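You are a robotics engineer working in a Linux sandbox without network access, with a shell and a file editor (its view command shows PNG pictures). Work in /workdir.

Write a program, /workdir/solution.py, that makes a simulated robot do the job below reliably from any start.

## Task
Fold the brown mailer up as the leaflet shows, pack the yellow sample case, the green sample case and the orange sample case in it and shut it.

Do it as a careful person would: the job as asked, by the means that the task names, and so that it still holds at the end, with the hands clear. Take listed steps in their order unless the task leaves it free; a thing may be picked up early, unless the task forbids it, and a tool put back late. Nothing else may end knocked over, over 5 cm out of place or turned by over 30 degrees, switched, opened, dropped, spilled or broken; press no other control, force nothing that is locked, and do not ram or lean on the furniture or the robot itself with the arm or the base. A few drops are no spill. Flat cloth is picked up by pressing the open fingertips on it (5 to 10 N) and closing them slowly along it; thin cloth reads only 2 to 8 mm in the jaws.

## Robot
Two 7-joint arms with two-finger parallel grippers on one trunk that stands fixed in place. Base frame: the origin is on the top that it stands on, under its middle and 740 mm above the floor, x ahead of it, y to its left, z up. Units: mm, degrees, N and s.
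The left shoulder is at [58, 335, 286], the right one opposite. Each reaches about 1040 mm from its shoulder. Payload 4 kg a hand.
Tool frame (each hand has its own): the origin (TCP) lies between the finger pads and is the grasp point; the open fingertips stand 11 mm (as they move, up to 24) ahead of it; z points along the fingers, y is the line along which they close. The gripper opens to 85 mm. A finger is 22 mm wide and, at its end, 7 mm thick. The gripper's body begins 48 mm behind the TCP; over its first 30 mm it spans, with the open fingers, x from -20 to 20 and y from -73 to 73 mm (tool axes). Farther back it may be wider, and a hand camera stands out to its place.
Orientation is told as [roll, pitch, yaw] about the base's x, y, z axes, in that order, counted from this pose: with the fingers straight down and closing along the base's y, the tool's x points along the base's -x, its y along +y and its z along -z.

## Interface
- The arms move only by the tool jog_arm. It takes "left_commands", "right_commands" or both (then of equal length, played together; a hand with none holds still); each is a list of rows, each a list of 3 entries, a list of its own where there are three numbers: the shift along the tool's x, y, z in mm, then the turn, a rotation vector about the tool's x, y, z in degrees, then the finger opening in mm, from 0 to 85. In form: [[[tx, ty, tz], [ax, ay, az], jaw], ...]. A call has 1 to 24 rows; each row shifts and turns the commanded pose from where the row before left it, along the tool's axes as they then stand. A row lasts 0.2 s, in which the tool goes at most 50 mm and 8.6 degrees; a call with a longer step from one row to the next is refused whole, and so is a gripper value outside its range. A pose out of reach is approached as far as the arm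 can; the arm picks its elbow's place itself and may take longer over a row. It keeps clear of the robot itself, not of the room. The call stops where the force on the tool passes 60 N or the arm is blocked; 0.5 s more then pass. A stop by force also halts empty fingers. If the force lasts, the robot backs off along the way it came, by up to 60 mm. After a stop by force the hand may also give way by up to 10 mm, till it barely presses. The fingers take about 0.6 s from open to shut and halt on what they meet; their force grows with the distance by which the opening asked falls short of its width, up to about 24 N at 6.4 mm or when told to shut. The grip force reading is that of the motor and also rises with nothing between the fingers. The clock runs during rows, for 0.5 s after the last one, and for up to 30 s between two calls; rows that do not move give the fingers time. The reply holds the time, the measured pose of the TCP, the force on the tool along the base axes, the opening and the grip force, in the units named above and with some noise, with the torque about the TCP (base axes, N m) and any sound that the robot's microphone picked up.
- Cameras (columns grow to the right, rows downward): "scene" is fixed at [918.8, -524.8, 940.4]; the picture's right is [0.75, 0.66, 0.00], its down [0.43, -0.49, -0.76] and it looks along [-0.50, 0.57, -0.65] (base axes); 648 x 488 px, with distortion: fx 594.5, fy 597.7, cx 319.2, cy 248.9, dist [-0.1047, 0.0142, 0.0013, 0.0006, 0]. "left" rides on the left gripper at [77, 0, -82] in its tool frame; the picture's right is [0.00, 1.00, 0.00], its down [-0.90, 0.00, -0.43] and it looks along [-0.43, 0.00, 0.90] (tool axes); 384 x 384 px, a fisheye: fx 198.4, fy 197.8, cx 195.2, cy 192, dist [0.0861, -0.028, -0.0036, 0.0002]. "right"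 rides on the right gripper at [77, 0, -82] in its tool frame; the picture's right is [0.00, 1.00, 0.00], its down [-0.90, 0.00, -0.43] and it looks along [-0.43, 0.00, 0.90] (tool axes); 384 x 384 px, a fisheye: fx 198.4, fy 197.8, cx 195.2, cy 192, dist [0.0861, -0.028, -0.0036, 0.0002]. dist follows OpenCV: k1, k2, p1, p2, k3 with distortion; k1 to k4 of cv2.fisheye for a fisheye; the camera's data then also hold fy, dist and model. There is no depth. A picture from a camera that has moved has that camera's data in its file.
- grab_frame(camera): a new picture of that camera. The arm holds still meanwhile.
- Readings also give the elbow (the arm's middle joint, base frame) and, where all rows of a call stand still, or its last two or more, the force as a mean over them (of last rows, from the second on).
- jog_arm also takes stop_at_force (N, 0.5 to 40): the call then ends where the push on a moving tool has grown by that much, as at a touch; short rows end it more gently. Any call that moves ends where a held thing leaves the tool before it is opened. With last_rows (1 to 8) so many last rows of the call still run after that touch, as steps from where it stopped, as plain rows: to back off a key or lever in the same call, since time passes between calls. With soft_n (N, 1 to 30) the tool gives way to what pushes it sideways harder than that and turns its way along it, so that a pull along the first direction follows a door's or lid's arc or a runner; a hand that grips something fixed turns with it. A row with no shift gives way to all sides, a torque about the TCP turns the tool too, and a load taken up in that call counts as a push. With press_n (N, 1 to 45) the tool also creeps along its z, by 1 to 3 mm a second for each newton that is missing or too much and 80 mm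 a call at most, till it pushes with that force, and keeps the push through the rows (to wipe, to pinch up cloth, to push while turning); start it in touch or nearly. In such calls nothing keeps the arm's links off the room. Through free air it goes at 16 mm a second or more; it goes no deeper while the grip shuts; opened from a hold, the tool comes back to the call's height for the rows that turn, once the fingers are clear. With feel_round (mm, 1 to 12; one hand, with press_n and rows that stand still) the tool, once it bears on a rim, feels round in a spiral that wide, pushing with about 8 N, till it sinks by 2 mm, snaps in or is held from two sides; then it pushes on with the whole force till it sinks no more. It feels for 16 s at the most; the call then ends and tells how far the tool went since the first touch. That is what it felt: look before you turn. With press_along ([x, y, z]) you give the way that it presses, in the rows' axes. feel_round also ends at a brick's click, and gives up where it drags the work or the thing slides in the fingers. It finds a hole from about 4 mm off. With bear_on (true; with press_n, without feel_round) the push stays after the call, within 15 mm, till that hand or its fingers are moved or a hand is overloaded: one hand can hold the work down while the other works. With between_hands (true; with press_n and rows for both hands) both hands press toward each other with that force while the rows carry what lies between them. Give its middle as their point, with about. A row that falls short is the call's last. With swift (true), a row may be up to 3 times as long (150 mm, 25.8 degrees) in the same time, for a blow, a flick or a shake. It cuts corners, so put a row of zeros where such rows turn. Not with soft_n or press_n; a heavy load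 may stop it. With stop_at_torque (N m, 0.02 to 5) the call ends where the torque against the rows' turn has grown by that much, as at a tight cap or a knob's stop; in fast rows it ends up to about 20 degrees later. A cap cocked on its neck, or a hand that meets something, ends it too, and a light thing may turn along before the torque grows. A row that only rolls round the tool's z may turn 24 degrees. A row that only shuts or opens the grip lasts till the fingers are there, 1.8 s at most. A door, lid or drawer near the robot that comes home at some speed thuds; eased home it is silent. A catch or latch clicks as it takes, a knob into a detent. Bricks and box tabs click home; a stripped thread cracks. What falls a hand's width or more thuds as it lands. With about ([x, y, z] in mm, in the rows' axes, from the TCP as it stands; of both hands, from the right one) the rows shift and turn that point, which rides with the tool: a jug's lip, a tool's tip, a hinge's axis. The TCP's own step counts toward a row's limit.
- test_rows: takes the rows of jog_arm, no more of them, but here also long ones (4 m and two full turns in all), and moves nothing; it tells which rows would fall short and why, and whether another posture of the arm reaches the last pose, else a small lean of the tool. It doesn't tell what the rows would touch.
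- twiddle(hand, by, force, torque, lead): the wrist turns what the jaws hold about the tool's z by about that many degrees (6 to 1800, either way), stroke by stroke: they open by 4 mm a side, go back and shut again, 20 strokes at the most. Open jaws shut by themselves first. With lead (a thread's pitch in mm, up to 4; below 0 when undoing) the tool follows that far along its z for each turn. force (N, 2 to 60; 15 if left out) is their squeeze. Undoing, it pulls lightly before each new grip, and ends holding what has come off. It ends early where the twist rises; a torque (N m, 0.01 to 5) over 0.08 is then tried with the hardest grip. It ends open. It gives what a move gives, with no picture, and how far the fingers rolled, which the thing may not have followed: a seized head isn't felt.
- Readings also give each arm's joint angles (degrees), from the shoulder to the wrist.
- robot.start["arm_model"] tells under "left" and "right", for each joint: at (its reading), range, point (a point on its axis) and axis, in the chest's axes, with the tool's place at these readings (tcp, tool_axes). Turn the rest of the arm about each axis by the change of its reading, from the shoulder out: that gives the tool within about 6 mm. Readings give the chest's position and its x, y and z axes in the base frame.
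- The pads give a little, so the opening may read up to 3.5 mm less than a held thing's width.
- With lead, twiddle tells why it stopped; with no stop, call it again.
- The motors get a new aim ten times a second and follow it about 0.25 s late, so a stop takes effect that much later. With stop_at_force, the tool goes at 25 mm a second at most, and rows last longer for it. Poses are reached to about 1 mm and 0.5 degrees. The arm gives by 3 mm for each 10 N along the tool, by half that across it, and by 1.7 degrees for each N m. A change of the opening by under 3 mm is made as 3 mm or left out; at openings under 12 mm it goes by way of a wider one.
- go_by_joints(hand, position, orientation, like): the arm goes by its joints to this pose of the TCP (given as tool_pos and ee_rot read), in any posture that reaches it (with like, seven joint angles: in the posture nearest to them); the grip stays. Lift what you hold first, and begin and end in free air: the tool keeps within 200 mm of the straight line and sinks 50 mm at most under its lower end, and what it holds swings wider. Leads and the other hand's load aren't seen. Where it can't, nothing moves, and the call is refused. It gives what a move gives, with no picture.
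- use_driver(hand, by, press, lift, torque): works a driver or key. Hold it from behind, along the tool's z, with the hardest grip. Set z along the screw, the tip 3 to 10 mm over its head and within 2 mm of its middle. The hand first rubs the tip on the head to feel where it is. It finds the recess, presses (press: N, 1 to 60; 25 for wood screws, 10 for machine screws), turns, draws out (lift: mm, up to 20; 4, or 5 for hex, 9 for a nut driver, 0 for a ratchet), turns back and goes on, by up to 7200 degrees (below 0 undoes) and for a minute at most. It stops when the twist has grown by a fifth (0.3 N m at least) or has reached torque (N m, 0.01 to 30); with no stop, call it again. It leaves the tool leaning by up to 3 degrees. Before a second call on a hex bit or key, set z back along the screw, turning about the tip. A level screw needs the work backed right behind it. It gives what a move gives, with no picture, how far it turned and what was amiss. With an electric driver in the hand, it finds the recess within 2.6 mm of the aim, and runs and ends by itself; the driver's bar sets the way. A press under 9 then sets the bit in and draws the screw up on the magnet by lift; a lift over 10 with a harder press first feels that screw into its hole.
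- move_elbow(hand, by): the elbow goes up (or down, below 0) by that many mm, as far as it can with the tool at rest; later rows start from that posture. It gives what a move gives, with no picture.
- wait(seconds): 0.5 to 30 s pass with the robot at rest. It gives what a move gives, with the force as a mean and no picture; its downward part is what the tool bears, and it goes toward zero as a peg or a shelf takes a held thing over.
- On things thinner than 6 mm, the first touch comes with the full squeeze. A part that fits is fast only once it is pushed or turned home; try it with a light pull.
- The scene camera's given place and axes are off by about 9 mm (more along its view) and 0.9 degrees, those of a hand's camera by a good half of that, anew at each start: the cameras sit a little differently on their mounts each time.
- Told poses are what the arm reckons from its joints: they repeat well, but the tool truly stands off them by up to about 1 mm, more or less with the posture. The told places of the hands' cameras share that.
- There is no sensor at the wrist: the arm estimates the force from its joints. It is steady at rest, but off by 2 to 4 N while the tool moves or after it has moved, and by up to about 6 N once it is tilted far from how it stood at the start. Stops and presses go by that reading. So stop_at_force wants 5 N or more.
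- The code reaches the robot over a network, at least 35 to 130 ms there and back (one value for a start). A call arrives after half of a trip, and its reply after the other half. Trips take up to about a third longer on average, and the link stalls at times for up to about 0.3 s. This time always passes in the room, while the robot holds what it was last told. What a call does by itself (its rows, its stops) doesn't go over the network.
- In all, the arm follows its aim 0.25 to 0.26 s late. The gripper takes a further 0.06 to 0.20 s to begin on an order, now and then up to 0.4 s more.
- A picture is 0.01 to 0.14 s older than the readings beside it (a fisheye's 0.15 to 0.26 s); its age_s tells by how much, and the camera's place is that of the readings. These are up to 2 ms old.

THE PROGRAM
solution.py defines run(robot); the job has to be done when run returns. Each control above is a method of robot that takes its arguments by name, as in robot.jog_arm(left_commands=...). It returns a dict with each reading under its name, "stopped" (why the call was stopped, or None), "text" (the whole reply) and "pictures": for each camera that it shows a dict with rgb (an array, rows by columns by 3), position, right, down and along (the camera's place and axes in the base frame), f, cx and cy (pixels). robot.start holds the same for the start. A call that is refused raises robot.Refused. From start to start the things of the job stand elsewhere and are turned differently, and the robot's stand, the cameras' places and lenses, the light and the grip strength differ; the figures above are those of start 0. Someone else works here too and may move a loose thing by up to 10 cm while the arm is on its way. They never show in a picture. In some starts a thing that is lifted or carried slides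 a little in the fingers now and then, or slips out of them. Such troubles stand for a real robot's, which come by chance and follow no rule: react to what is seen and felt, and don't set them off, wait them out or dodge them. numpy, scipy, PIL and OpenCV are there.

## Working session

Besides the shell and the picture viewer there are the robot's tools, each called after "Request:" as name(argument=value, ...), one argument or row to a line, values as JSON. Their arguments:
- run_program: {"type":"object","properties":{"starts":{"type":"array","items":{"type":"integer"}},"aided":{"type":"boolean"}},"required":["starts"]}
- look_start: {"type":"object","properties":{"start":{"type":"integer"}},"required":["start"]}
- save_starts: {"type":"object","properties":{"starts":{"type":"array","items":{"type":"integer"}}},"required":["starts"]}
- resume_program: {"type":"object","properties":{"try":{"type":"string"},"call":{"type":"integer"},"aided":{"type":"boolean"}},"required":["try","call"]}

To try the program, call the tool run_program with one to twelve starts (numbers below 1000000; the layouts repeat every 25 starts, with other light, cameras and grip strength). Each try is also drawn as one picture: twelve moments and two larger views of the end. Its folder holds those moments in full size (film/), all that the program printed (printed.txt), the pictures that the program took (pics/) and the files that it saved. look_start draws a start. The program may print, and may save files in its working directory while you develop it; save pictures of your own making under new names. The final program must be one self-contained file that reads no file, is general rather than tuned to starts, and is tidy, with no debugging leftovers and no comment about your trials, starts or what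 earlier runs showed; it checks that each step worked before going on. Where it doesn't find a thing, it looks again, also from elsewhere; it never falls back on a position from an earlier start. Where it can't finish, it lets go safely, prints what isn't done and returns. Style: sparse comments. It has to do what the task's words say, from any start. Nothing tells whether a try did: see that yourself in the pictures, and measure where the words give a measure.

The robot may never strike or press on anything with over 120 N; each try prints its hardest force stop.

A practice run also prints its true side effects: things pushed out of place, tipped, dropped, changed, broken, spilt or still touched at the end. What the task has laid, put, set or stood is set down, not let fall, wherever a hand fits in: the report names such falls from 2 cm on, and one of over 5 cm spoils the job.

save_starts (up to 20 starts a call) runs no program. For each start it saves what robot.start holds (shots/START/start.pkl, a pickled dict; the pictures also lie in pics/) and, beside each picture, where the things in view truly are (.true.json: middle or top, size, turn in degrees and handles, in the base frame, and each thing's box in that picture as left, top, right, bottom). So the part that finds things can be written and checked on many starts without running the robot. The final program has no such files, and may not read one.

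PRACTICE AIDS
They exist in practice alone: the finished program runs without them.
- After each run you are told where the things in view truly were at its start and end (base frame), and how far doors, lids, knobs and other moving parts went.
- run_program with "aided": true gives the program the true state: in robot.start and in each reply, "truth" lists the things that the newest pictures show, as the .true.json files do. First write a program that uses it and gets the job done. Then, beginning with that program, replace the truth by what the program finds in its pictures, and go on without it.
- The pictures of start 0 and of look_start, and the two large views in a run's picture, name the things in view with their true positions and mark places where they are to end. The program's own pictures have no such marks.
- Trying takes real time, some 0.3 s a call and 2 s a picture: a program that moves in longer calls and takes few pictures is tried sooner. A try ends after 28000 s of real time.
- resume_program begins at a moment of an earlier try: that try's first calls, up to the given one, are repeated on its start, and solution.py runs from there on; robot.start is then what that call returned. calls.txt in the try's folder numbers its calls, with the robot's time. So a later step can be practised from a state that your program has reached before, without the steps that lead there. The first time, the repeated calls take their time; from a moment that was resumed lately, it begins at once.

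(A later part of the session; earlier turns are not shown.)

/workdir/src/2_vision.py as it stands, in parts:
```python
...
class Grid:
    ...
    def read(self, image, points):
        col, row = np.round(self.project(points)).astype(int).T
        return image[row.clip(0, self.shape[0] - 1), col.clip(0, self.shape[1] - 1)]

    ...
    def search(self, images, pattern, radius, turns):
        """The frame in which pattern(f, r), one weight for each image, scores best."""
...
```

```bash
cd /workdir && cat tools/build.py; cat tools/lg; ls; tools/lg 074_start111 '== 8' 70
```

```text
# build.py final | build.py [truth] [quiet] [until=N] [from=RUN:STEP]
import sys,glob,pickle,base64,zlib
src=''.join(open(f).read() for f in sorted(glob.glob('/workdir/src/[0-9]_*.py')))
A=sys.argv[1:]; o=dict(a.split('=') for a in A if '=' in a)
if 'final' not in A:
    st=None
    if 'from' in o:
        r,i=o['from'].split(':'); r,_,n=r.partition('/'); d=glob.glob(f'/workdir/runs/{int(r):03d}_start{n or "*"}')[0]; b=pickle.load(open(d+'/dev.pkl','rb'))['states'][int(i)]
        st=base64.b64encode(zlib.compress(b)).decode(); print('resume',d.split('/')[-1],'call',pickle.loads(b)['calls'])
    src+=open('/workdir/tools/devhook.py').read()+f"TRUE_FRAME={'truth' in A}; LOUD={'quiet' not in A}; UNTIL={o.get('until',99)}; STATE={st!r}\n"
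    if 'extra' in o: src+=open(o['extra']).read()
compile(src,'solution.py','exec'); open('/workdir/solution.py','w').write(src)
#!/bin/bash
# lg RUN_startN 'from pattern' [lines]
sed -n "/$2/,\$p" /workdir/runs/$1/log.txt | grep -v -E "^  File|^    |None stops so far|^Traceback|^$" | sed -E 's/ (be|fe|i|o|t)[+-]=[-0-9]+//g' | cut -c1-150 | head -${3:-30}
__pycache__
pics
runs
shots
solution.py
solution_final060.py
solution_final069.py
solution_final072.py
src
src_bak053
src_bak057
src_bak059
src_bak069
src_bak072
start0
tools
view
== 8 square the back wall from call 148
149 380s r(277 -119 302) F(3 -2 1) g0  | 327 89 0 t1 B=75 F=89 w+=60
150 382s r(346 -130 304) F(-0 -2 1) g0  | 327 89 0 t1 B=75 F=89 w+=60
151 387s r(175 -20 126) F(2 0 0) g0  | 327 89 0 t1 B=75 F=89 w+=60
152 392s r(261 -21 155) F(2 -2 1) g0  | 327 89 0 t1 B=92 F=89 w+=60
153 395s r(198 -130 140) F(2 -1 1) g0  | 327 89 0 t1 B=92 F=89 w+=60
154 400s r(277 -119 252) F(1 -1 3) g0  | 326 89 0 t1 B=92 F=89 w+=60
  fit v28 q=0.81 err 3.6 0.1 -0.9 t1 F=91/89 B=93/92 L=-2/0
8 square the back wall: None 400s cpu 1 | 326 89 0 t1 B=92 F=89 w+=60
== 9 lock the right side wall from call 155
156 402s r(277 -120 303) F(-0 -1 1) g0  | 326 89 0 t1 B=92 F=89 w+=60
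157 404s r(346 -129 304) F(1 -1 0) g0  | 327 89 0 t1 B=92 F=89 w+=60
158 407s l(384 149 69) F(2 0 1) g3 r(329 -193 127) F(1 1 2) g0  | 329 91 0 t12 B=92 F=89 w+=60
159 409s r(329 -140 57) F(-1 -3 1) g0  | 329 91 0 t12 B=92 F=89 w+=60
160 411s l(385 135 61) F(1 0 0) g3  | 330 88 0 t0 B=92 F=89 w+=60
161 416s r(331 -42 130) F(1 -3 1) g0  | 329 88 -1 t1 B=81 F=89 w-=4
162 421s r(331 4 33) F(2 -0 2) g30  | 329 88 -1 t0 B=83 F=89 w-=4
163 423s r(332 -6 34) F(0 -2 4) g9  | 330 89 -1 t0 B=83 F=90 w-=4
164 425s r(332 -6 109) F(1 -0 1) g26  | 330 88 0 t0 F=89 w-=4
165 426s r(332 -8 100) F(0 -3 7) g15  | 329 90 0 t0 F=89 w-=4
166 428s r(332 -9 86) F(2 -7 7) g16  | 330 91 -1 t0 B=83 F=90 w-=4
167 430s r(332 -4 134) F(1 -4 3) g6  | 329 89 0 t0 F=89 w-=4
168 431s r(330 3 52) F(1 0 -2) g51  | 330 91 -1 t0 B=89 F=89 w-=4
169 435s r(332 -4 33) F(1 -0 6) g4  | 329 88 0 t0 B=89 F=89 w-=4
170 437s r(331 -6 108) F(1 -1 1) g26  | 330 88 0 t0 F=89 w-=4
171 438s r(332 -5 99) F(-0 -1 2) g0  | 330 88 0 t0 F=89 w-=4
172 441s r(332 -6 83) F(1 0 3) g0  | 330 88 0 t0 F=89 w-=4
173 442s r(332 -6 133) F(-0 -0 3) g0  | 330 88 0 t0 F=89 w+=60 w-=4
174 443s r(331 5 50) F(2 1 2) g50  | 329 87 0 t0 B=88 F=89 w-=4
175 446s r(332 -6 32) F(0 0 1) g3  | 330 88 0 t0 B=88 F=89 w-=4
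176 449s r(332 -6 108) F(0 -0 -0) g26  | 330 88 0 t0 F=89 w-=4
177 450s r(332 -5 99) F(-1 -2 2) g0  | 330 88 0 t0 F=89 w-=4
178 452s r(332 -6 83) F(0 2 3) g0  | 330 88 0 t0 F=89 w-=4
179 453s r(332 -5 133) F(1 1 2) g0  | 330 88 0 t0 B=88 F=89 w+=60 w-=4
180 454s r(331 4 49) F(1 0 1) g51  | 330 88 0 t0 B=88 F=89 w-=4
181 455s r(332 4 130) F(1 -2 2) g50  | 330 88 0 t0 B=88 F=89 w+=60 w-=4
182 458s r(276 -119 252) F(2 -0 2) g0  | 329 88 0 t0 B=88 F=89 w+=60 w-=4
  fit v29 q=0.69 err 2.8 1.0 -0.6 t0 L=-8/-0/8/52/60
184 461s l(385 135 60) F(1 -0 0) g17  | 330 88 0 t0 B=88 F=83 w+=60 w-=4
185 463s l(385 144 305) F(3 -0 1) g17  | 329 89 0 t0 F=82 w+=60 w-=4
186 465s r(276 -119 251) F(2 -0 2) g14  | 329 89 0 t0 F=82 w+=60 w-=4
187 466s r(276 -125 303) F(1 -3 2) g14  | 329 89 0 t0 B=88 F=82 w+=60 w-=4
188 467s l(384 143 304) F(1 1 1) g0  | 329 89 0 t0 B=88 F=82 w+=60 w-=4
189 474s l(348 310 304) F(1 0 1) g0  | 329 89 0 t0 w+=60 w-=4
190 475s r(276 -124 302) F(1 -3 2) g0  | 329 89 0 t0 w+=60 w-=4
191 477s r(347 -130 304) F(0 -1 3) g0  | 329 89 0 t0 w+=60 w-=4
192 479s l(283 298 252) F(2 -1 1) g0 r(280 -119 252) F(3 0 1) g0  | 329 89 0 t0 w+=60 w-=4
  fit v30 q=0.53 err 3.6 0.5 0.3 t0 L=-7/-0
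195 483s l(314 297 273) F(3 -1 1) g0 r(310 -119 272) F(2 -2 2) g0  | 329 89 0 t0 w+=60 w-=4
  fit v32 q=0.61 err 8.3 1.3 0.3 t0 L=-9/-0
198 489s l(391 137 59) F(2 0 -0) g44  | 329 89 0 t0 B=88 F=82 w+=60
199 490s l(390 138 61) F(1 1 3) g3  | 336 89 0 t0 B=88 F=90 w+=60
200 491s l(391 138 61) F(2 -1 4) g3  | 337 89 0 t0 B=88 F=90 w+=60
201 492s l(380 137 62) F(2 1 -0) g3  | 326 89 0 t0 B=88 F=90 w+=60
202 495s r(276 -119 253) F(1 -1 2) g0  | 326 89 0 t0 B=88 F=90 w+=60 w-=4
  fit v34 q=0.71 err 1.4 0.3 -0.0 t0 L=-6/-0
204 498s l(381 150 70) F(1 -1 0) g3 r(331 -193 126) F(-0 -2 2) g0  | 326 91 0 t12 B=88 F=90 w+=60
205 499s r(330 -140 58) F(1 -1 3) g0  | 326 91 0 t12 B=88 F=90 w+=60
206 501s l(380 137 62) F(0 0 -0) g3  | 325 89 0 t0 B=88 F=90 w+=60
207 506s r(331 -41 130) F(-0 -2 0) g0  | 325 89 0 t0 F=90 w+=60 w-=4
208 511s r(331 5 34) F(1 0 5) g30  | 326 89 0 t0 B=88 F=90 w-=4
209 513s r(332 -5 33) F(1 -3 1) g3  | 326 88 0 t0 B=88 F=90 w-=4
210 515s r(331 -6 109) F(1 -1 2) g26  | 326 88 0 t0 F=90 w-=4
211 516s r(331 -5 100) F(1 -2 3) g0  | 326 88 0 t0 F=90 w-=4
212 518s r(331 -5 84) F(0 -1 1) g0  | 326 88 0 t0 F=90 w-=4
213 519s r(332 -5 133) F(-0 -1 -1) g0  | 326 88 0 t0 B=88 F=90 w+=60 w-=4
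214 521s r(331 4 50) F(1 -3 1) g50  | 326 88 0 t0 B=88 F=90 w-=4
215 524s r(331 -5 32) F(1 -0 2) g3  | 326 88 0 t0 B=88 F=90 w-=4
216 526s r(331 -6 108) F(3 -1 3) g26  | 326 88 0 t0 F=90 w-=4
217 527s r(332 -5 99) F(1 -0 1) g0  | 326 88 0 t0 F=90 w-=4
```

```bash
cd /workdir && ls runs/074_start111 runs/074_start111/pics | head -90; cat tools/devhook.py; sed -n '/== 9/,$p' runs/074_start111/log.txt | head -40 | cut -c1-220
```

```text
runs/074_start111:
calls.txt
dev.pkl
film
film.png
log.txt
pics
printed.txt
solution.py

runs/074_start111/pics:
000_left.json
000_left.png
000_right.json
000_right.png
000_scene.json
000_scene.png
002_left.json
002_left.png
003_right.json
003_right.png
011_left.json
011_left.png
012_right.json
012_right.png
015_left.json
015_left.png
016_right.json
016_right.png
019_left.json
019_left.png
020_right.json
020_right.png
033_left.json
033_left.png
034_right.json
034_right.png
041_left.json
041_left.png
042_right.json
042_right.png
050_left.json
050_left.png
051_right.json
051_right.png
059_left.json
059_left.png
060_right.json
060_right.png
083_left.json
083_left.png
084_right.json
084_right.png
102_left.json
102_left.png
103_right.json
103_right.png
129_left.json
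129_left.png
130_right.json
130_right.png
152_left.json
152_left.png
154_left.json
154_left.png
162_left.json
162_left.png
163_right.json
163_right.png
169_right.json
169_right.png
183_right.json
183_right.png
191_right.json
191_right.png
221_right.json
221_right.png
232_left.json
232_left.png
233_right.json
233_right.png
235_left.json
235_left.png
236_right.json
236_right.png
242_right.json
242_right.png
270_right.json
270_right.png
281_left.json


# ================= development hooks
import pickle, base64, time as _time, traceback
SHORT={'front wall':'front','back wall':'back','lid':'lid','tuck flap':'flap'}
for s_,c_ in ((-1,'left'),(1,'right')):
    for n_,k_ in (('front ear','front ear'),('back ear','back ear'),('outer wall','outer'),('wall top','top'),('inner wall','inner'),('lid wing','wing')): SHORT[c_+' '+n_]=(k_,s_)
def sn(k): return k[0].upper() if k in('front','back','lid') else 'T' if k=='flap' else ''.join(w[0] for w in k[0].split())+'+-'[k[1]<0]
def fm(v,n=1): return ' '.join(f'{x:.{n}f}' for x in v)
class Dev:
    joints=[]; step=''; calls=0; box=None; ang={}; fresh={}; cases={}; views=[]; log=[]; t=0; tilt=0
class Spy:
    def __init__(s,r): s.r=r; s.start=r.start; s.Refused=r.Refused; s.note(r.start)
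    def note(s,r):
        Dev.t=r.get('time',Dev.t); fresh={}
        for t in r.get('truth',[]):
            if t['name']=='brown mailer': Dev.box=np.array([*t['centre'][:2],wrap(t['yaw']-90)]); Dev.tilt=t['tilt']
            if t['name'].startswith('brown mailer ') and 'now' in t: fresh[SHORT[t['name'][13:]]]=t['now']
            if t['name'].endswith('sample case') and 'centre' in t and not t['name'].startswith('goal'): Dev.cases[t['name'].split()[0]]=np.array([*t['centre'][:2],t['yaw'],t['centre'][2],t['tilt']])
        Dev.ang.update(fresh); Dev.fresh=fresh or Dev.fresh
    def __getattr__(s,n):
        def f(**k):
            r=getattr(s.r,n)(**k); Dev.calls+=1; s.note(r)
            extra=[l for l in r['text'].split('\n') if l and not l.startswith(('time','left_','right_','chest','left joints','right joints','stopped','heard'))]
            if n=='test_rows': note(f'test {r["text"][:300]!r}')
            elif r.get('stopped') or (extra and n=='jog_arm'): say(f'  call {Dev.calls} {str(r.get("stopped"))[:110]} {" / ".join(extra)[:160]}')
            if n in('jog_arm','go_by_joints'):
                note(f'{Dev.calls} {Dev.t:.0f}s '+' '.join(f"{h[0]}({fm(r[h+'_tool_pos'],0)}) F({fm(r[h+'_contact_force'],0)}) g{r[h+'_finger_gap']:.0f}" for h in HANDS.values() if h+'_commands' in k or k.get('hand')==h)+f" {r.get('heard') or ''} | "+state())
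                Dev.joints.append((Dev.calls,Dev.step,n,[r[h+'_joint angles'] for h in HANDS.values()],'out of reach' in r['text']))
            return r
        return f
def state(): return '' if Dev.box is None else f'{fm(Dev.box,0)} t{Dev.tilt} '+' '.join(f'{sn(k)}={v:.0f}' for k,v in sorted(Dev.fresh.items(),key=lambda p:sn(p[0])) if abs(v)>1.4)
def note(t): Dev.log.append(t)
def say(t): note(t); (print if LOUD else len)(t)
_view,_fit,_loc,_pick=Job.view,fit,find_case,Job.pick
def view(s,h):
    v=_view(s,h); v.n=len(Dev.views)
    Dev.views.append(dict(picture=v.picture,hand=h,own=s.arms.aim[h],other=s.arms.aim[-h],box=Dev.box,ang=dict(Dev.ang),cases=dict(Dev.cases),step=Dev.step,call=Dev.calls,guess=(s.mailer.frame.copy(),dict(s.mailer.angles)),mount=s.mounts[h].copy())); return v
Job.view=view
def fit(body,views,hinges=(),mounts=(),**k):
    q=_fit(body,views,hinges,mounts,**k)
    if 'lid' in body.panels:
        e=f'err {fm(wrap(body.frame-Dev.box))} t{Dev.tilt}' if Dev.box is not None else fm(body.frame)
        say(f'  fit v{views[0].n} q={q:.2f} {e} '+' '.join(f'{sn(k)}={body.angles[k]:.0f}/{Dev.ang.get(k,0):.0f}' for k in hinges)+''.join(' m('+fm(m)+')' for m in mounts))
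        if TRUE_FRAME and Dev.box is not None and not mounts:
            body.frame=Dev.box.copy(); body.angles.update({k:Dev.ang.get(k,0) for k in hinges}); return 1
    return q
def find_case(c,views,grid,*a,**k):
    r=_loc(c,views,grid,*a,**k); t=Dev.cases.get(c)
    say(f'  {c} v{views[0].n} '+('None' if r is None else fm(r) if t is None else f'err {fm(r[:2]-t[:2])} {wrap(2*(r[2]-t[2]))/2:.1f}')+('' if t is None else f' true {fm(t,0)}'))
    return r
_band=find_band
def find_band(c,view,frame,z):
    r=_band(c,view,frame,z); t=Dev.cases.get(c)
    if r is not None: say(f'  band {c} v{view.n} {fm(r)}'+('' if t is None else f' true {fm(place(inverse(frame),t[:2]))} {wrap(2*(t[2]-frame[2]))/2:.0f} z{t[3]:.0f} t{t[4]:.0f}'))
    return r
def pick(s,c):
    r=_pick(s,c); say(f'  picked {c} {r} gap {r and s.arms.gap(r[0])}'); return r
Job.pick=pick
KEEP=('mounts','cases','holder','work','bare','clutter')
def run(robot):
    job=Job(Spy(robot)); states={}; on=STATE is None; last=None
    if STATE:
        import zlib; st=pickle.loads(zlib.decompress(base64.b64decode(STATE))); Dev.calls=st['calls']; Dev.ang={**st['ang'],**Dev.ang}
        for k in KEEP: setattr(job,k,st[k])
        job.arms.aim,job.arms.frame,job.mailer.frame,job.mailer.angles=st['rest']
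    if 'PATCH' in globals(): PATCH(job)
    try:
        for i,(name,step) in enumerate(job.steps()):
            if not on and i<st['index']: continue
            if i>UNTIL: break
            Dev.step=last=name; t0=_time.process_time()
            states[i]=pickle.dumps(dict({k:getattr(job,k) for k in KEEP},index=i,calls=Dev.calls,ang=Dev.ang,rest=(job.arms.aim,job.arms.frame,job.mailer.frame,job.mailer.angles)))
            note(f'== {i} {name} from call {Dev.calls}')
            r=DO(job,name,step); say(f'{i} {name}: {r} {Dev.t:.0f}s cpu {_time.process_time()-t0:.0f} | {state()}')
            if r: print('GAVE UP',i,name,r); break
        else: print('DONE')
    except BaseException as e:
        print('END in',last,repr(e)[:300]); note(traceback.format_exc())
        try: robot.grab_frame(camera='scene')
        except Exception: pass
    open('log.txt','w').write('\n'.join(Dev.log)+'\n'); pickle.dump(dict(states=states,views=Dev.views,joints=Dev.joints),open('dev.pkl','wb'))
def DO(job,name,step):
    def f():
        try: r=step()
        except Exception as e: print(f'  ! {name} call {Dev.calls}: {e!r}'[:200]); note(traceback.format_exc()); raise
        if not r: print(f'  ! {name} call {Dev.calls} False',{sn(k):round(v) for k,v in job.mailer.angles.items()},state())
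        return r
    return job.attempt(f)
== 9 lock the right side wall from call 155
156 402s r(277 -120 303) F(-0 -1 1) g0  | 326 89 0 t1 B=92 F=89 be+=86 be-=92 fe+=86 fe-=92 w+=60
157 404s r(346 -129 304) F(1 -1 0) g0  | 327 89 0 t1 B=92 F=89 be+=86 be-=92 fe+=86 fe-=92 w+=60
158 407s l(384 149 69) F(2 0 1) g3 r(329 -193 127) F(1 1 2) g0  | 329 91 0 t12 B=92 F=89 be+=86 fe+=86 fe-=92 o+=11 w+=60
159 409s r(329 -140 57) F(-1 -3 1) g0  | 329 91 0 t12 B=92 F=89 be+=86 fe+=86 o+=10 w+=60
160 411s l(385 135 61) F(1 0 0) g3  | 330 88 0 t0 B=92 F=89 be+=86 be-=92 fe+=86 i-=7 o-=20 t-=8 w+=60
161 416s r(331 -42 130) F(1 -3 1) g0  | 329 88 -1 t1 B=81 F=89 be+=86 be-=92 fe+=86 fe-=92 i-=6 o-=80 t-=6 w-=4
162 421s r(331 4 33) F(2 -0 2) g30  | 329 88 -1 t0 B=83 F=89 be+=86 be-=93 fe+=86 fe-=92 i-=78 o-=90 t-=82 w-=4
163 423s r(332 -6 34) F(0 -2 4) g9  | 330 89 -1 t0 B=83 F=90 be+=86 be-=90 fe+=86 fe-=90 i-=111 o-=90 t-=70 w-=4
164 425s r(332 -6 109) F(1 -0 1) g26  | 330 88 0 t0 F=89 be+=86 be-=90 fe+=86 fe-=90 i-=110 o-=90 t-=69 w-=4
165 426s r(332 -8 100) F(0 -3 7) g15  | 329 90 0 t0 F=89 be+=86 be-=88 fe+=86 fe-=89 i-=54 o-=44 t-=51 w-=4
166 428s r(332 -9 86) F(2 -7 7) g16  | 330 91 -1 t0 B=83 F=90 be+=86 be-=90 fe+=86 fe-=89 i-=50 o-=33 t-=74 w-=4
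167 430s r(332 -4 134) F(1 -4 3) g6  | 329 89 0 t0 F=89 be+=86 be-=90 fe+=86 fe-=89 i-=33 o-=63 t-=29 w-=4
168 431s r(330 3 52) F(1 0 -2) g51  | 330 91 -1 t0 B=89 F=89 be+=86 be-=100 fe+=86 fe-=100 i-=65 o-=14 t-=95 w-=4
169 435s r(332 -4 33) F(1 -0 6) g4  | 329 88 0 t0 B=89 F=89 be+=86 be-=94 fe+=86 fe-=94 i-=103 o-=24 t-=80 w-=4
170 437s r(331 -6 108) F(1 -1 1) g26  | 330 88 0 t0 F=89 be+=86 be-=92 fe+=86 fe-=92 i-=59 o-=22 t-=50 w-=4
171 438s r(332 -5 99) F(-0 -1 2) g0  | 330 88 0 t0 F=89 be+=86 be-=92 fe+=86 fe-=92 i-=59 o-=22 t-=50 w-=4
172 441s r(332 -6 83) F(1 0 3) g0  | 330 88 0 t0 F=89 be+=86 be-=92 fe+=86 fe-=92 i-=59 o-=22 t-=50 w-=4
173 442s r(332 -6 133) F(-0 -0 3) g0  | 330 88 0 t0 F=89 be+=86 be-=92 fe+=86 fe-=92 i-=59 t-=50 w+=60 w-=4
174 443s r(331 5 50) F(2 1 2) g50  | 329 87 0 t0 B=88 F=89 be+=86 be-=92 fe+=86 fe-=92 i-=94 t-=62 w-=4
175 446s r(332 -6 32) F(0 0 1) g3  | 330 88 0 t0 B=88 F=89 be+=86 be-=92 fe+=86 fe-=92 i-=100 o-=3 t-=78 w-=4
176 449s r(332 -6 108) F(0 -0 -0) g26  | 330 88 0 t0 F=89 be+=86 be-=92 fe+=86 fe-=92 i-=60 o-=14 t-=50 w-=4
177 450s r(332 -5 99) F(-1 -2 2) g0  | 330 88 0 t0 F=89 be+=86 be-=92 fe+=86 fe-=92 i-=60 o-=14 t-=50 w-=4
178 452s r(332 -6 83) F(0 2 3) g0  | 330 88 0 t0 F=89 be+=86 be-=92 fe+=86 fe-=92 i-=60 o-=14 t-=50 w-=4
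179 453s r(332 -5 133) F(1 1 2) g0  | 330 88 0 t0 B=88 F=89 be+=86 be-=92 fe+=86 fe-=92 i-=60 w+=60 w-=4
180 454s r(331 4 49) F(1 0 1) g51  | 330 88 0 t0 B=88 F=89 be+=86 be-=92 fe+=86 fe-=92 i-=63 o-=8 t-=52 w-=4
181 455s r(332 4 130) F(1 -2 2) g50  | 330 88 0 t0 B=88 F=89 be+=86 be-=92 fe+=86 fe-=92 i-=60 w+=60 w-=4
182 458s r(276 -119 252) F(2 -0 2) g0  | 329 88 0 t0 B=88 F=89 be+=86 be-=92 fe+=86 fe-=92 w+=60 w-=4
  fit v29 q=0.69 err 2.8 1.0 -0.6 t0 L=-8/-0 o-=76/8 t-=152/52 i-=117/60
184 461s l(385 135 60) F(1 -0 0) g17  | 330 88 0 t0 B=88 F=83 be+=86 be-=92 fe+=86 fe-=92 w+=60 w-=4
185 463s l(385 144 305) F(3 -0 1) g17  | 329 89 0 t0 F=82 be-=92 fe+=86 fe-=92 i-=60 o-=14 t-=50 w+=60 w-=4
186 465s r(276 -119 251) F(2 -0 2) g14  | 329 89 0 t0 F=82 be-=92 fe+=86 fe-=92 i-=60 o-=14 t-=50 w+=60 w-=4
187 466s r(276 -125 303) F(1 -3 2) g14  | 329 89 0 t0 B=88 F=82 be+=86 be-=92 fe+=86 i-=60 t-=50 w+=60 w-=4
188 467s l(384 143 304) F(1 1 1) g0  | 329 89 0 t0 B=88 F=82 be+=86 be-=92 fe+=86 i-=60 t-=50 w+=60 w-=4
189 474s l(348 310 304) F(1 0 1) g0  | 329 89 0 t0 be+=86 be-=92 fe+=86 fe-=92 i-=60 t-=50 w+=60 w-=4
190 475s r(276 -124 302) F(1 -3 2) g0  | 329 89 0 t0 be+=86 be-=92 fe+=86 fe-=92 i-=60 t-=50 w+=60 w-=4
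191 477s r(347 -130 304) F(0 -1 3) g0  | 329 89 0 t0 be+=86 be-=92 fe+=86 fe-=92 i-=60 t-=50 w+=60 w-=4
192 479s l(283 298 252) F(2 -1 1) g0 r(280 -119 252) F(3 0 1) g0  | 329 89 0 t0 be+=86 be-=92 fe+=86 i-=60 t-=50 w+=60 w-=4
  fit v30 q=0.53 err 3.6 0.5 0.3 t0 L=-7/-0
195 483s l(314 297 273) F(3 -1 1) g0 r(310 -119 272) F(2 -2 2) g0  | 329 89 0 t0 be+=86 be-=92 fe+=86 fe-=92 i-=60 t-=50 w+=60 w-=4
```

```bash
cd /workdir && cat src/2_vision.py
```

```text
# ---------------------------------------------------------------- vision

def rectangle(f0, f1, r0, r1):
    return [(f0, r0), (f1, r0), (f1, r1), (f0, r1)]


def mirrored(half):
    return half + [(f, -r) for f, r in half[::-1]]


def mailer_panels():
    """name: (parent, a point of the crease, the direction away from it, outline when flat)"""
    ear = [(115, 95), (114, 119), (109, 132), (98, 145), (56, 145), (56, 95)]
    panels = {
        "floor": (None, None, None, rectangle(-54, 54, -98, 98)),
        "front": ("floor", (54, 0), (1, 0), mirrored([(54, 95), (117, 95), (117, 11), (109, 7)])),
        "back": ("floor", (-54, 0), (-1, 0), rectangle(-117, -54, -95, 95)),
        "lid": ("back", (-117, 0), (-1, 0), rectangle(-222, -117, -87, 87)),
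        "flap": ("lid", (-222, 0), (-1, 0), mirrored([(-222, 82), (-262, 82), (-273, 77), (-278, 66)])),
    }
    for name, parent, crease, outline in (
            ("front ear", "front", 95, ear),
            ("back ear", "back", 95, [(-f, r) for f, r in ear]),
            ("wing", "lid", 87, [(-121, 87), (-132, 109), (-147, 128), (-163, 142), (-199, 142), (-217, 87)]),
            ("outer", "floor", 98, rectangle(-54, 54, 98, 161.5)),
            ("top", "outer", 161.5, rectangle(-54, 54, 161.5, 168)),
            ("inner", "top", 168, rectangle(-50, 50, 168, 229))):
        for s in HANDS:
            panels[name, s] = (parent if parent in panels else (parent, s), (0, s * crease), (0, s),
                               [(f, s * r) for f, r in outline])
    return panels


class Body:
    """Hinged panels of one thickness. The first of its channels outshines the second more than on the table."""

    def __init__(self, panels, thickness, channels):
        self.panels, self.half, self.channels = panels, thickness / 2, channels
        self.frame, self.angles, self.rims = np.zeros(3), {}, {}
        for name, (*_, outline) in panels.items():
            corners = np.array(outline, float)
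            self.rims[name] = np.vstack([np.linspace(a, b, 1 + int(np.linalg.norm(b - a) / 6), endpoint=False)
                                         for a, b in zip(corners, np.roll(corners, -1, 0))])
        self.ends = np.cumsum([len(rim) for rim in self.rims.values()])
        self.after = np.concatenate([np.roll(part, -1) for part in np.split(np.arange(self.ends[-1]), self.ends[:-1])])

    def points(self, face=0):
        """The panels' rims in the base frame, on the lower face (-1), the upper (1) or midway."""
        moves, out = {}, []
        for name, (parent, crease, away, _) in self.panels.items():
            turn, shift = moves.get(parent, (np.eye(3), np.array([0, 0, self.half])))
            if self.angles.get(name):
                fold = rot3(np.array([away[1], -away[0], 0]) * self.angles[name])
                turn, shift = turn @ fold, shift + turn @ (np.eye(3) - fold)[:, :2] @ crease
            moves[name] = turn, shift
            out.append(self.rims[name] @ turn[:, :2].T + turn[:, 2] * face * self.half + shift)
        return place(self.frame, np.vstack(out))

    def cover(self, project, shape, zoom=1):
        mask = np.zeros((shape[0] * zoom, shape[1] * zoom), np.uint8)
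        for face in (-1, 0, 1):
            pixels = np.round(((project(self.points(face)) + 0.5) * zoom - 0.5) * 16).astype(np.int32)
            for rim in np.split(pixels, self.ends[:-1]):
                cv2.fillPoly(mask, [rim], 1, shift=4)
        return mask


def sample(image, pixels, blend=cv2.INTER_LINEAR):
    return cv2.remap(image, pixels.astype(np.float32), None, blend)


class View:
    """A picture of a hand's camera. The mount is that camera's error: three turns, three shifts."""

    def __init__(self, picture, mount, own, other):
        self.picture, self.mount = picture, mount
        self.axes = np.array([picture[k] for k in ("right", "down", "along")])
        self.rgb = cv2.GaussianBlur(picture["rgb"].astype(np.float32), (0, 0), 0.7)
        self.clear = np.zeros(self.rgb.shape[:2], np.uint8)
        cv2.circle(self.clear, (int(picture["cx"]), int(picture["cy"])), int(picture["f"] * 1.06), 1, -1)
        for part in gripper_parts(own)[:5] + gripper_parts(other):
            part = part[(part - picture["position"]) @ self.axes[2] > 15]
            if len(part):
                hull = cv2.convexHull(self.project(part).astype(np.int32))
                cv2.fillPoly(self.clear, [hull], 0)
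        self.clear = cv2.erode(self.clear, np.ones((9, 9), np.uint8), borderValue=0)
        log = np.log(self.rgb + 4)
        tint = np.dstack([log[..., 0] - log[..., 1], log[..., 1] - log[..., 2], log[..., 1]])
        seen = tint[(self.clear > 0) & (self.rgb.min(2) > 45) & (self.rgb.max(2) < 250)]
        grey = seen[seen[:, 1] < np.percentile(seen[:, 1], 12) + 0.1]
        grey = grey[grey[:, 0] < np.percentile(grey[:, 0], 20) + 0.08]
        self.tint = tint - np.median(grey, 0)
        # Burnt-out white has no tint; where red is clipped, it is taken to go with yellow as it does nearby.
        self.tint[self.rgb.min(2) > 240, :2] = 0
        red, yellow, clipped = self.tint[..., 0], self.tint[..., 1], self.rgb[..., 0] > 245
        weight = ~clipped * yellow.clip(0) ** 2
        near_red, near_yellow = (cv2.GaussianBlur(weight * part, (0, 0), 5) for part in (red, yellow))
        red[clipped] = np.maximum(red, yellow * near_red / (near_yellow + 1e-4))[clipped]

    def project(self, points):
        p = self.picture
        q = (points - p["position"]) @ (rot3(self.mount[:3]) @ self.axes).T + self.mount[3:]
        out = np.hypot(q[..., 0], q[..., 1]) + 1e-9
        angle = np.arctan2(out, q[..., 2])
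        scale = angle * np.polyval([*p["dist"][::-1], 1], np.minimum(angle, 1.15) ** 2) / out
        return q[..., :2] * scale[..., None] * [p["f"], p["fy"]] + [p["cx"], p["cy"]] - 0.5


class Grid:
    """Cells on the table; rows run along y and columns along x."""

    def __init__(self, x0, x1, y0, y1, cell):
        self.corner, self.cell = np.array([x0, y0], float), cell
        self.xy = np.stack(np.meshgrid(np.arange(x0, x1, cell), np.arange(y0, y1, cell)), -1).astype(float)
        self.shape = self.xy.shape[:2]

    def project(self, points):
        return (points[..., :2] - self.corner) / self.cell

    def read(self, image, points):
        col, row = np.round(self.project(points)).astype(int).T
        return image[row.clip(0, self.shape[0] - 1), col.clip(0, self.shape[1] - 1)]

    def lay(self, view, image, z):
        """The image as if all that it shows lay at height z, and where the view is clear."""
        pixels = view.project(np.dstack([self.xy, np.full(self.shape, z)]))
        return sample(image, pixels), sample(view.clear, pixels, cv2.INTER_NEAREST) > 0

    def mosaic(self, views, feature, z):
        total, weight = 0, 1e-9
        for view in views:
            image, clear = self.lay(view, feature(view.tint).astype(np.float32), z)
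            near = clear / (np.sum((self.xy - view.picture["position"][:2]) ** 2, -1) / 9e4 + 1) ** 2
            total, weight = total + image * near, weight + near
        return (total / weight).astype(np.float32)

    def search(self, images, pattern, radius, turns):
        """The frame in which pattern(f, r), one weight for each image, scores best."""
        n = int(radius / self.cell)
        offsets = np.stack(np.meshgrid(*[np.arange(-n, n + 1) * self.cell] * 2), -1)
        best = -np.inf, None
        for turn in turns:
            weights = pattern(*np.moveaxis(offsets @ rot2(turn), -1, 0))
            score = sum(cv2.filter2D(image, -1, w.astype(np.float32), borderType=cv2.BORDER_CONSTANT)
                        for image, w in zip(images, weights))
            if score.max() > best[0]:
                best = score.max(), np.array([*self.xy.reshape(-1, 2)[score.argmax()], turn])
        return best


TABLE = Grid(-200, 600, -600, 700, 5)


def is_card(tint):
    return (tint[..., 1] > 0.13) & (tint[..., 0] > -0.05) & (tint[..., 2] > -2.2)


def find_edges(body, view, span):
    """Rim segments on the body's outline, their normals, and how far along these the picture has them."""
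    pixels = view.project(body.points())
    middle, along = (pixels + pixels[body.after]) / 2, pixels[body.after] - pixels
    length = np.linalg.norm(along, axis=1)
    normal = along[:, ::-1] * [1, -1] / (length[:, None] + 1e-9)
    thick = np.abs(np.sum((view.project(body.points(1)) - pixels) * normal, 1))
    cover = body.cover(view.project, view.clear.shape, 2)

    def covered(distances):
        probes = middle[:, None] + normal[:, None] * distances[..., None]
        return sample(cover, probes * 2 + 0.5, cv2.INTER_NEAREST).any(1)

    beyond = thick[:, None] + [1.2, 2.5, 4]
    normal[covered(beyond)] *= -1
    keep = ~covered(beyond) & covered(-beyond[:, 1:2]) & (length > 0.8)
    steps = np.arange(-span - 3, span + 3.1, 0.5)
    probes = middle[:, None] + normal[:, None] * (thick[:, None] + steps)[..., None]
    keep &= sample(view.clear, probes, cv2.INTER_NEAREST).all(1)
    high, low = np.moveaxis(sample(view.rgb, probes)[..., body.channels] + 4, -1, 0)
    fall = cv2.filter2D(np.log(high / low), -1, np.array([[1.0] * 5 + [0] * 3 + [-1.0] * 5]) / 5)[:, 6:-6]
    best = np.argmax(np.minimum(fall, 0.2) + fall / 20 - np.abs(steps[6:-6]) * 0.04 / span, 1)
    rows = np.arange(len(best))[:, None]
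    window = best[:, None] + np.arange(13)
    high, low = high[rows, window], low[rows, window]
    # This mix of the two channels is zero on the background, however bright that is.
    share = high - low * (high[:, -2:].sum(1) / low[:, -2:].sum(1))[:, None]
    share = np.maximum.accumulate(share[:, ::-1], 1)
    inside = np.clip(share / np.maximum(share[:, -1:], 1e-3) * 2 - 0.5, 0, 1).sum(1)
    found = keep & (fall[rows[:, 0], best] > 0.09)
    offset = steps[best] + (inside - 0.5) * 0.5
    return np.flatnonzero(found), normal[found], (np.sum(middle * normal, 1) + offset)[found], keep.sum()


def fit(body, views, hinges=(), mounts=(), spans=(10, 5, 3, 2)):
    """Fits the body's frame, these hinges and these cameras' mounts; gives the share of the outline that fits."""
    def assign(x):
        body.frame = x[:3].copy()
        body.angles.update(zip(hinges, x[3:]))
        for mount, values in zip(mounts, x[3 + len(hinges):].reshape(-1, 6)):
            mount[:] = values

    def misses():
        points, out = body.points(), []
        for view, (index, normal, target, _) in zip(views, edges):
            middle = (view.project(points[index]) + view.project(points[body.after[index]])) / 2
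            out.append(np.sum(middle * normal, 1) - target)
        return np.concatenate(out)

    def cost(x, soft):
        assign(x)
        miss = misses()
        return np.r_[np.sign(miss) * soft * np.sqrt(np.log1p((miss / soft) ** 2)), (x - prior) / spread]

    x = np.r_[body.frame, [body.angles.get(name, 0) for name in hinges], np.ravel(mounts)]
    prior = np.r_[x[:3 + len(hinges)], np.zeros(6 * len(mounts))]
    spread = np.r_[20, 20, 8, [12] * len(hinges), [0.35, 0.35, 0.35, 3, 3, 6] * len(mounts)]
    for span in spans:
        edges = [find_edges(body, view, span) for view in views]
        x = least_squares(cost, x, x_scale=spread, args=(span / 3,), max_nfev=8).x
        assign(x)
    return np.sum(np.abs(misses()) < 1.5) / max(sum(edge[3] for edge in edges), 20)


def overlay(mailer, views, hinges):
    """Shifts the mailer and swings these hinges till it covers the most card and the least else."""
    cards = [(is_card(view.tint) * 2 - 1) * view.clear for view in views]

    def score(x):
        mailer.frame = x[:3]
        mailer.angles.update(zip(hinges, x[3:]))
        gain = sum(card[mailer.cover(view.project, card.shape) > 0].sum() for view, card in zip(views, cards))
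        return gain - np.abs(x - start).sum() * 4

    x = start = np.r_[mailer.frame, [mailer.angles.get(name, 0) for name in hinges]]
    best = score(x)
    for size in (24, 12, 6):
        steps = np.diag(np.r_[size, size, size / 3, [size] * len(hinges)])
        for _ in range(8):
            gain, better = max(((score(y), y) for y in np.vstack([x + steps, x - steps])), key=lambda p: p[0])
            if gain <= best:
                break
            best, x = gain, better
    score(x)


def find_blank(mailer, views):
    mailer.frame, mailer.angles = BASE, {}
    local = Grid(-320, 321, -320, 321, 5)
    inside = mailer.cover(local.project, local.shape)
    weights = (2.0 * inside - cv2.dilate(inside, np.ones((11, 11), np.uint8))) / inside.sum()
    card = TABLE.mosaic(views, lambda tint: is_card(tint) * 2 - 1, 3)
    score, mailer.frame = TABLE.search([card], lambda f, r: [local.read(weights, np.dstack([f, r])).T],
                                       320, range(-180, 180, 4))
    return score > 0.6


def find_table_edge(views, blank, origin, turns, distances, stretch):
    """A frame on the sharpest line beyond the blank, with f away from the origin, and its score."""
    images = []
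    for view in views:
        free = view.clear * (1 - cv2.dilate(is_card(view.tint).astype(np.uint8), np.ones((5, 5), np.uint8)))
        glare = cv2.erode(view.rgb.min(2), np.ones((9, 9), np.uint8)) > 247
        red, green, _ = np.moveaxis(np.log(view.rgb + 4), -1, 0)
        images.append(np.dstack([red - green, 0.4 * green, free * ~glare]).astype(np.float32))

    def best(turns, distances, sharp):
        found = []
        lines = np.stack(np.meshgrid(distances, stretch, [0]), -1)[:, :, 0]
        kernel = np.zeros((1, 1 + 2 * int(9 / (distances[1] - distances[0]))))
        kernel[0] = np.sign(np.arange(kernel.size) - kernel.size // 2) * 2 / kernel.size
        for turn in turns:
            total, count = 0, 40
            for view, image in zip(views, images):
                strip = sample(image, view.project(place([*origin[:2], turn], lines)))
                free = cv2.erode(strip[..., 2], np.ones(kernel.shape, np.uint8)) > 0.99
                step = cv2.filter2D(strip[..., :2], -1, kernel)
                if sharp:
                    step -= (np.roll(step, 4, 1) + np.roll(step, -4, 1)) / 2
                step *= (free / (np.linalg.norm(step, axis=2) + 0.06))[..., None]
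                total, count = total + np.linalg.norm(step.sum(0), axis=1), count + free.sum(0)
            extent = place(inverse([*origin[:2], turn]), blank.points())[:, 0].max()
            score = total / count * (distances > extent - 25)
            found.append((score.max(), turn, distances[score.argmax()]))
        return max(found)

    score, turn, distance = best(np.array(turns, float), np.array(distances, float), True)
    _, turn, distance = best(turn + np.arange(-2, 2.1, 0.2), distance + np.arange(-28, 28, 1.0), False)
    return np.array([*place([*origin[:2], turn], [distance, 0]), wrap(turn)]), score


CASES = {"yellow": [1, 2], "green": [1, 0], "orange": [0, 2]}


def likeness(colour, tint):
    """From 0 to 1: how much of this colour each pixel has."""
    red, yellow, light = np.moveaxis(tint, -1, 0)
    if colour == "green":
        return (red < -0.2) & (yellow > 0.1)
    if colour == "yellow":
        margin, hue = yellow - 0.36, (red < 0.33 * yellow) & (red > -0.2)
    else:
        margin = red - np.interp(light, [-0.5, -0.2], [0.4, 0.3])
        hue = (red > 0.4 * yellow) & (yellow > 0.45 * red) & (light > -1.6)
    return np.clip(1 + margin / 0.12, 0, 1) * hue


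def find_case(colour, views, grid, enough=1.1, expected=(np.inf, np.inf)):
    """A case shows a coloured band between two dark windows; where it is expected, the band alone will do."""
    def pattern(f, r):
        band, windows = (abs(f) < 11) & (abs(r) < 21), (abs(abs(f) - 26) < 10) & (abs(r) < 19)
        around = (abs(f) < 62) & (abs(r) < 47) & ((abs(f) > 46) | (abs(r) > 31))
        band, windows, around = (part / part.sum() for part in (band, windows, around))
        return band - around - windows, windows - around - band / 2

    band = grid.mosaic(views, partial(likeness, colour), 17)
    grey = grid.mosaic(views, lambda tint: np.hypot(tint[..., 0], tint[..., 1]) < 0.25, 17)
    light = grid.mosaic(views, lambda tint: tint[..., 2], 17)
    block = np.ones((int(66 / grid.cell) | 1,) * 2, np.uint8)
    dark = np.clip((cv2.morphologyEx(light, cv2.MORPH_CLOSE, block).clip(0) - light) / 0.6, 0, 1)
    score, frame = grid.search([band, dark * grey * cv2.dilate(band, block)], pattern, 80, range(0, 180, 6))
    if score < (0.7 if math.dist(frame[:2], expected) < 20 else enough):
        return None
    case = Body({"case": (None, None, None, rectangle(-38, 38, -23, 23))}, 17, CASES[colour])
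    case.frame = frame
    return case.frame if fit(case, views, spans=(5, 3)) > 0.5 else frame


def find_band(colour, view, frame, z):
    """The middle of a case's band at height z, as f and r in this frame."""
    cells = np.stack(np.meshgrid(np.arange(-54, 55), np.arange(-95, 96), [z]), -1)[:, :, 0]
    band = likeness(colour, sample(view.tint, view.project(place(frame, cells)))) == 1
    band = cv2.morphologyEx(band.astype(np.uint8), cv2.MORPH_OPEN, np.ones((13, 13), np.uint8))
    labels = cv2.connectedComponents(band)[1]
    areas = np.bincount(labels[band > 0], minlength=1)
    return cells[labels == areas.argmax()].mean(0)[:2] if areas.max() > 400 else None
```

```bash
cd /workdir && ls runs | awk -F_ '{print $1}' | uniq -c | tail -25 | tr '\n' ' '; echo; cat > /tmp/st.py <<'E'
import glob,re
for d in sorted(glob.glob('/workdir/runs/0[5-7]*')):
    try: t=open(d+'/log.txt').read()
    except: continue
    if '| 3' not in t and '| 2' not in t and '| 4' not in t: continue
    m=re.search(r'== 9 lock.*?(?=== 11|\Z)',t,re.S)
    if not m: continue
    out=[]
    for part in re.split(r'== \d+ lock',m.group(0))[1:]:
        L=[l for l in part.split('\n') if re.match(r'\d+ \d+s',l)]
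        B=[(re.search(r'B=(\d+)',l) or [0,'?'])[1] for l in L]
        clicks=[i for i,l in enumerate(L) if 'click' in l]
        out.append(f"n{len(L)} B {' '.join(B[:9])} click@{clicks[:1]}")
    w=sorted(set(re.findall(r'w[+-]=-?\d+',m.group(0))))
    print(d.split('/')[-1],' || '.join(out),w[:4])
E
python3 /tmp/st.py | tail -70
```

```text
      1 050       1 051       1 052      12 053       2 054      10 055       1 056      10 057       1 058       4 059      12 060       1 061       1 062       3 063       2 064       1 065       1 066      12 067       6 068      12 069       1 070       4 071      12 072       6 073       5 074 
054_start63 n11 B 89 89 89 88 88 88 ? ? ? click@[8] || n17 B 88 88 ? 88 88 88 88 88 88 click@[14] []
054_start65 n11 B 92 92 91 91 91 91 ? ? ? click@[8] || n17 B 91 91 ? 91 91 91 91 90 90 click@[14] []
055_start52 n11 B 90 90 90 90 90 90 ? ? ? click@[8] || n17 B 90 90 ? 90 90 90 90 90 90 click@[14] []
055_start54 n11 B 91 91 91 91 91 90 ? ? ? click@[8] || n17 B 90 90 ? 90 90 90 90 90 90 click@[14] []
055_start57 n11 B 91 91 91 91 90 90 ? ? ? click@[8] || n17 B 90 90 ? 90 90 90 90 90 90 click@[14] []
055_start59 n11 B 88 88 88 88 88 88 ? ? ? click@[8] || n17 B 88 88 ? 88 88 88 88 88 88 click@[14] []
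055_start60 n11 B 89 89 89 89 89 89 ? ? ? click@[8] || n17 B 89 89 ? 89 89 89 89 89 89 click@[14] []
055_start61 n11 B 91 91 91 91 91 91 ? ? ? click@[8] || n17 B 91 91 ? 91 91 91 91 91 91 click@[14] []
055_start66 n104 B 92 92 91 81 82 82 ? ? ? click@[] ['w-=3']
055_start68 n11 B 90 90 90 90 90 90 ? ? ? click@[8] || n17 B 90 90 ? 90 90 90 90 90 90 click@[14] []
055_start72 n11 B 91 91 91 90 90 90 ? ? ? click@[8] || n17 B 90 90 ? 90 90 90 90 90 90 click@[14] []
055_start73 n11 B 90 90 90 90 90 90 ? ? ? click@[8] || n17 B 90 90 ? 90 90 90 90 90 90 click@[14] []
056_start66 n18 B 91 91 91 91 91 91 91 91 91 click@[] []
057_start75 n11 B 91 91 90 90 90 90 ? ? ? click@[8] || n17 B 90 90 ? 90 90 90 90 90 90 click@[14] []
057_start80 n11 B 90 90 90 89 89 89 ? ? ? click@[8] || n17 B 89 89 ? 89 89 89 89 89 89 click@[14] []
057_start83 n11 B 89 89 88 88 88 88 ? ? ? click@[8] || n17 B 88 88 ? 88 88 88 88 88 88 click@[14] []
057_start87 n11 B 90 90 90 90 90 90 ? ? ? click@[8] || n17 B 90 90 ? 90 90 90 90 90 90 click@[14] []
057_start89 n11 B 91 91 91 91 90 90 ? ? ? click@[8] || n17 B 90 90 ? 90 90 90 90 90 90 click@[14] []
057_start91 n11 B 87 87 87 87 87 87 ? ? ? click@[8] || n17 B 88 88 ? 88 88 88 88 88 88 click@[14] []
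057_start94 n11 B 90 90 90 90 90 90 ? ? ? click@[8] || n17 B 90 90 ? 90 90 90 90 90 90 click@[14] []
057_start97 n11 B 89 89 89 89 89 89 ? ? ? click@[8] || n17 B 89 89 ? 89 89 89 89 89 89 click@[14] []
057_start99 n11 B 90 90 90 90 90 90 ? ? ? click@[8] || n17 B 90 90 ? 90 90 90 90 90 90 click@[14] []
059_start66 n11 B 90 90 90 90 90 90 ? ? ? click@[8] || n17 B 90 90 ? 90 90 90 90 90 90 click@[14] []
059_start75 n11 B 90 90 90 89 89 89 ? ? ? click@[8] || n17 B 89 89 ? 89 89 89 89 89 89 click@[14] []
059_start91 n11 B 89 89 88 88 88 88 ? ? ? click@[8] || n17 B 88 88 ? 88 88 88 88 88 88 click@[14] []
061_start102 n12 B 89 89 88 88 88 88 88 ? ? click@[9] []
063_start102 n11 B 88 88 88 88 88 87 ? ? ? click@[8] || n17 B 88 88 ? 88 88 88 88 88 88 click@[14] []
063_start113 n11 B 88 88 88 87 87 87 ? ? ? click@[8] || n17 B 88 88 ? 88 88 88 88 88 88 click@[14] []
064_start102 n13 B 89 89 88 88 88 88 88 88 ? click@[10] || n19 B 88 88 88 88 ? 88 88 88 88 click@[16] []
064_start112 n13 B 91 91 89 89 89 89 88 88 ? click@[10] || n19 B 88 88 88 88 ? 88 88 88 88 click@[16] []
073_start134 n13 B 86 85 85 85 85 85 86 86 ? click@[10] || n19 B 88 88 88 88 ? 88 88 88 88 click@[16] []
073_start138 n13 B 92 92 90 90 90 89 89 88 ? click@[10] || n19 B 88 88 88 88 ? 88 88 88 88 click@[16] []
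073_start56 n13 B 88 88 87 87 87 87 86 86 ? click@[10] || n19 B 88 88 88 88 ? 88 88 88 88 click@[16] []
073_start57 n13 B 89 88 88 88 87 87 87 87 ? click@[10] || n19 B 88 88 88 88 ? 88 88 88 88 click@[16] []
073_start72 n13 B 91 91 90 90 89 89 89 89 ? click@[10] || n19 B 89 89 89 89 ? 89 89 89 89 click@[16] []
073_start94 n13 B 92 92 90 90 89 89 89 89 ? click@[10] || n19 B 89 89 89 89 ? 89 89 89 89 click@[16] []
074_start108 n13 B 91 91 89 89 89 89 89 89 ? click@[10] || n19 B 89 89 89 89 ? 89 89 89 89 click@[16] []
074_start111 n109 B 92 92 92 92 92 81 83 83 ? click@[] ['w+=60', 'w-=4']
074_start113 n13 B 88 87 86 86 86 86 86 86 ? click@[10] || n56 B 88 88 88 88 ? 88 88 88 88 click@[53] []
074_start133 n13 B 92 92 89 89 89 89 89 88 ? click@[10] || n19 B 88 88 88 88 ? 88 88 88 88 click@[16] []
074_start7 n13 B 88 88 87 87 87 87 87 86 ? click@[10] || n25 B 88 88 88 88 ? 88 88 88 88 click@[22] []
```

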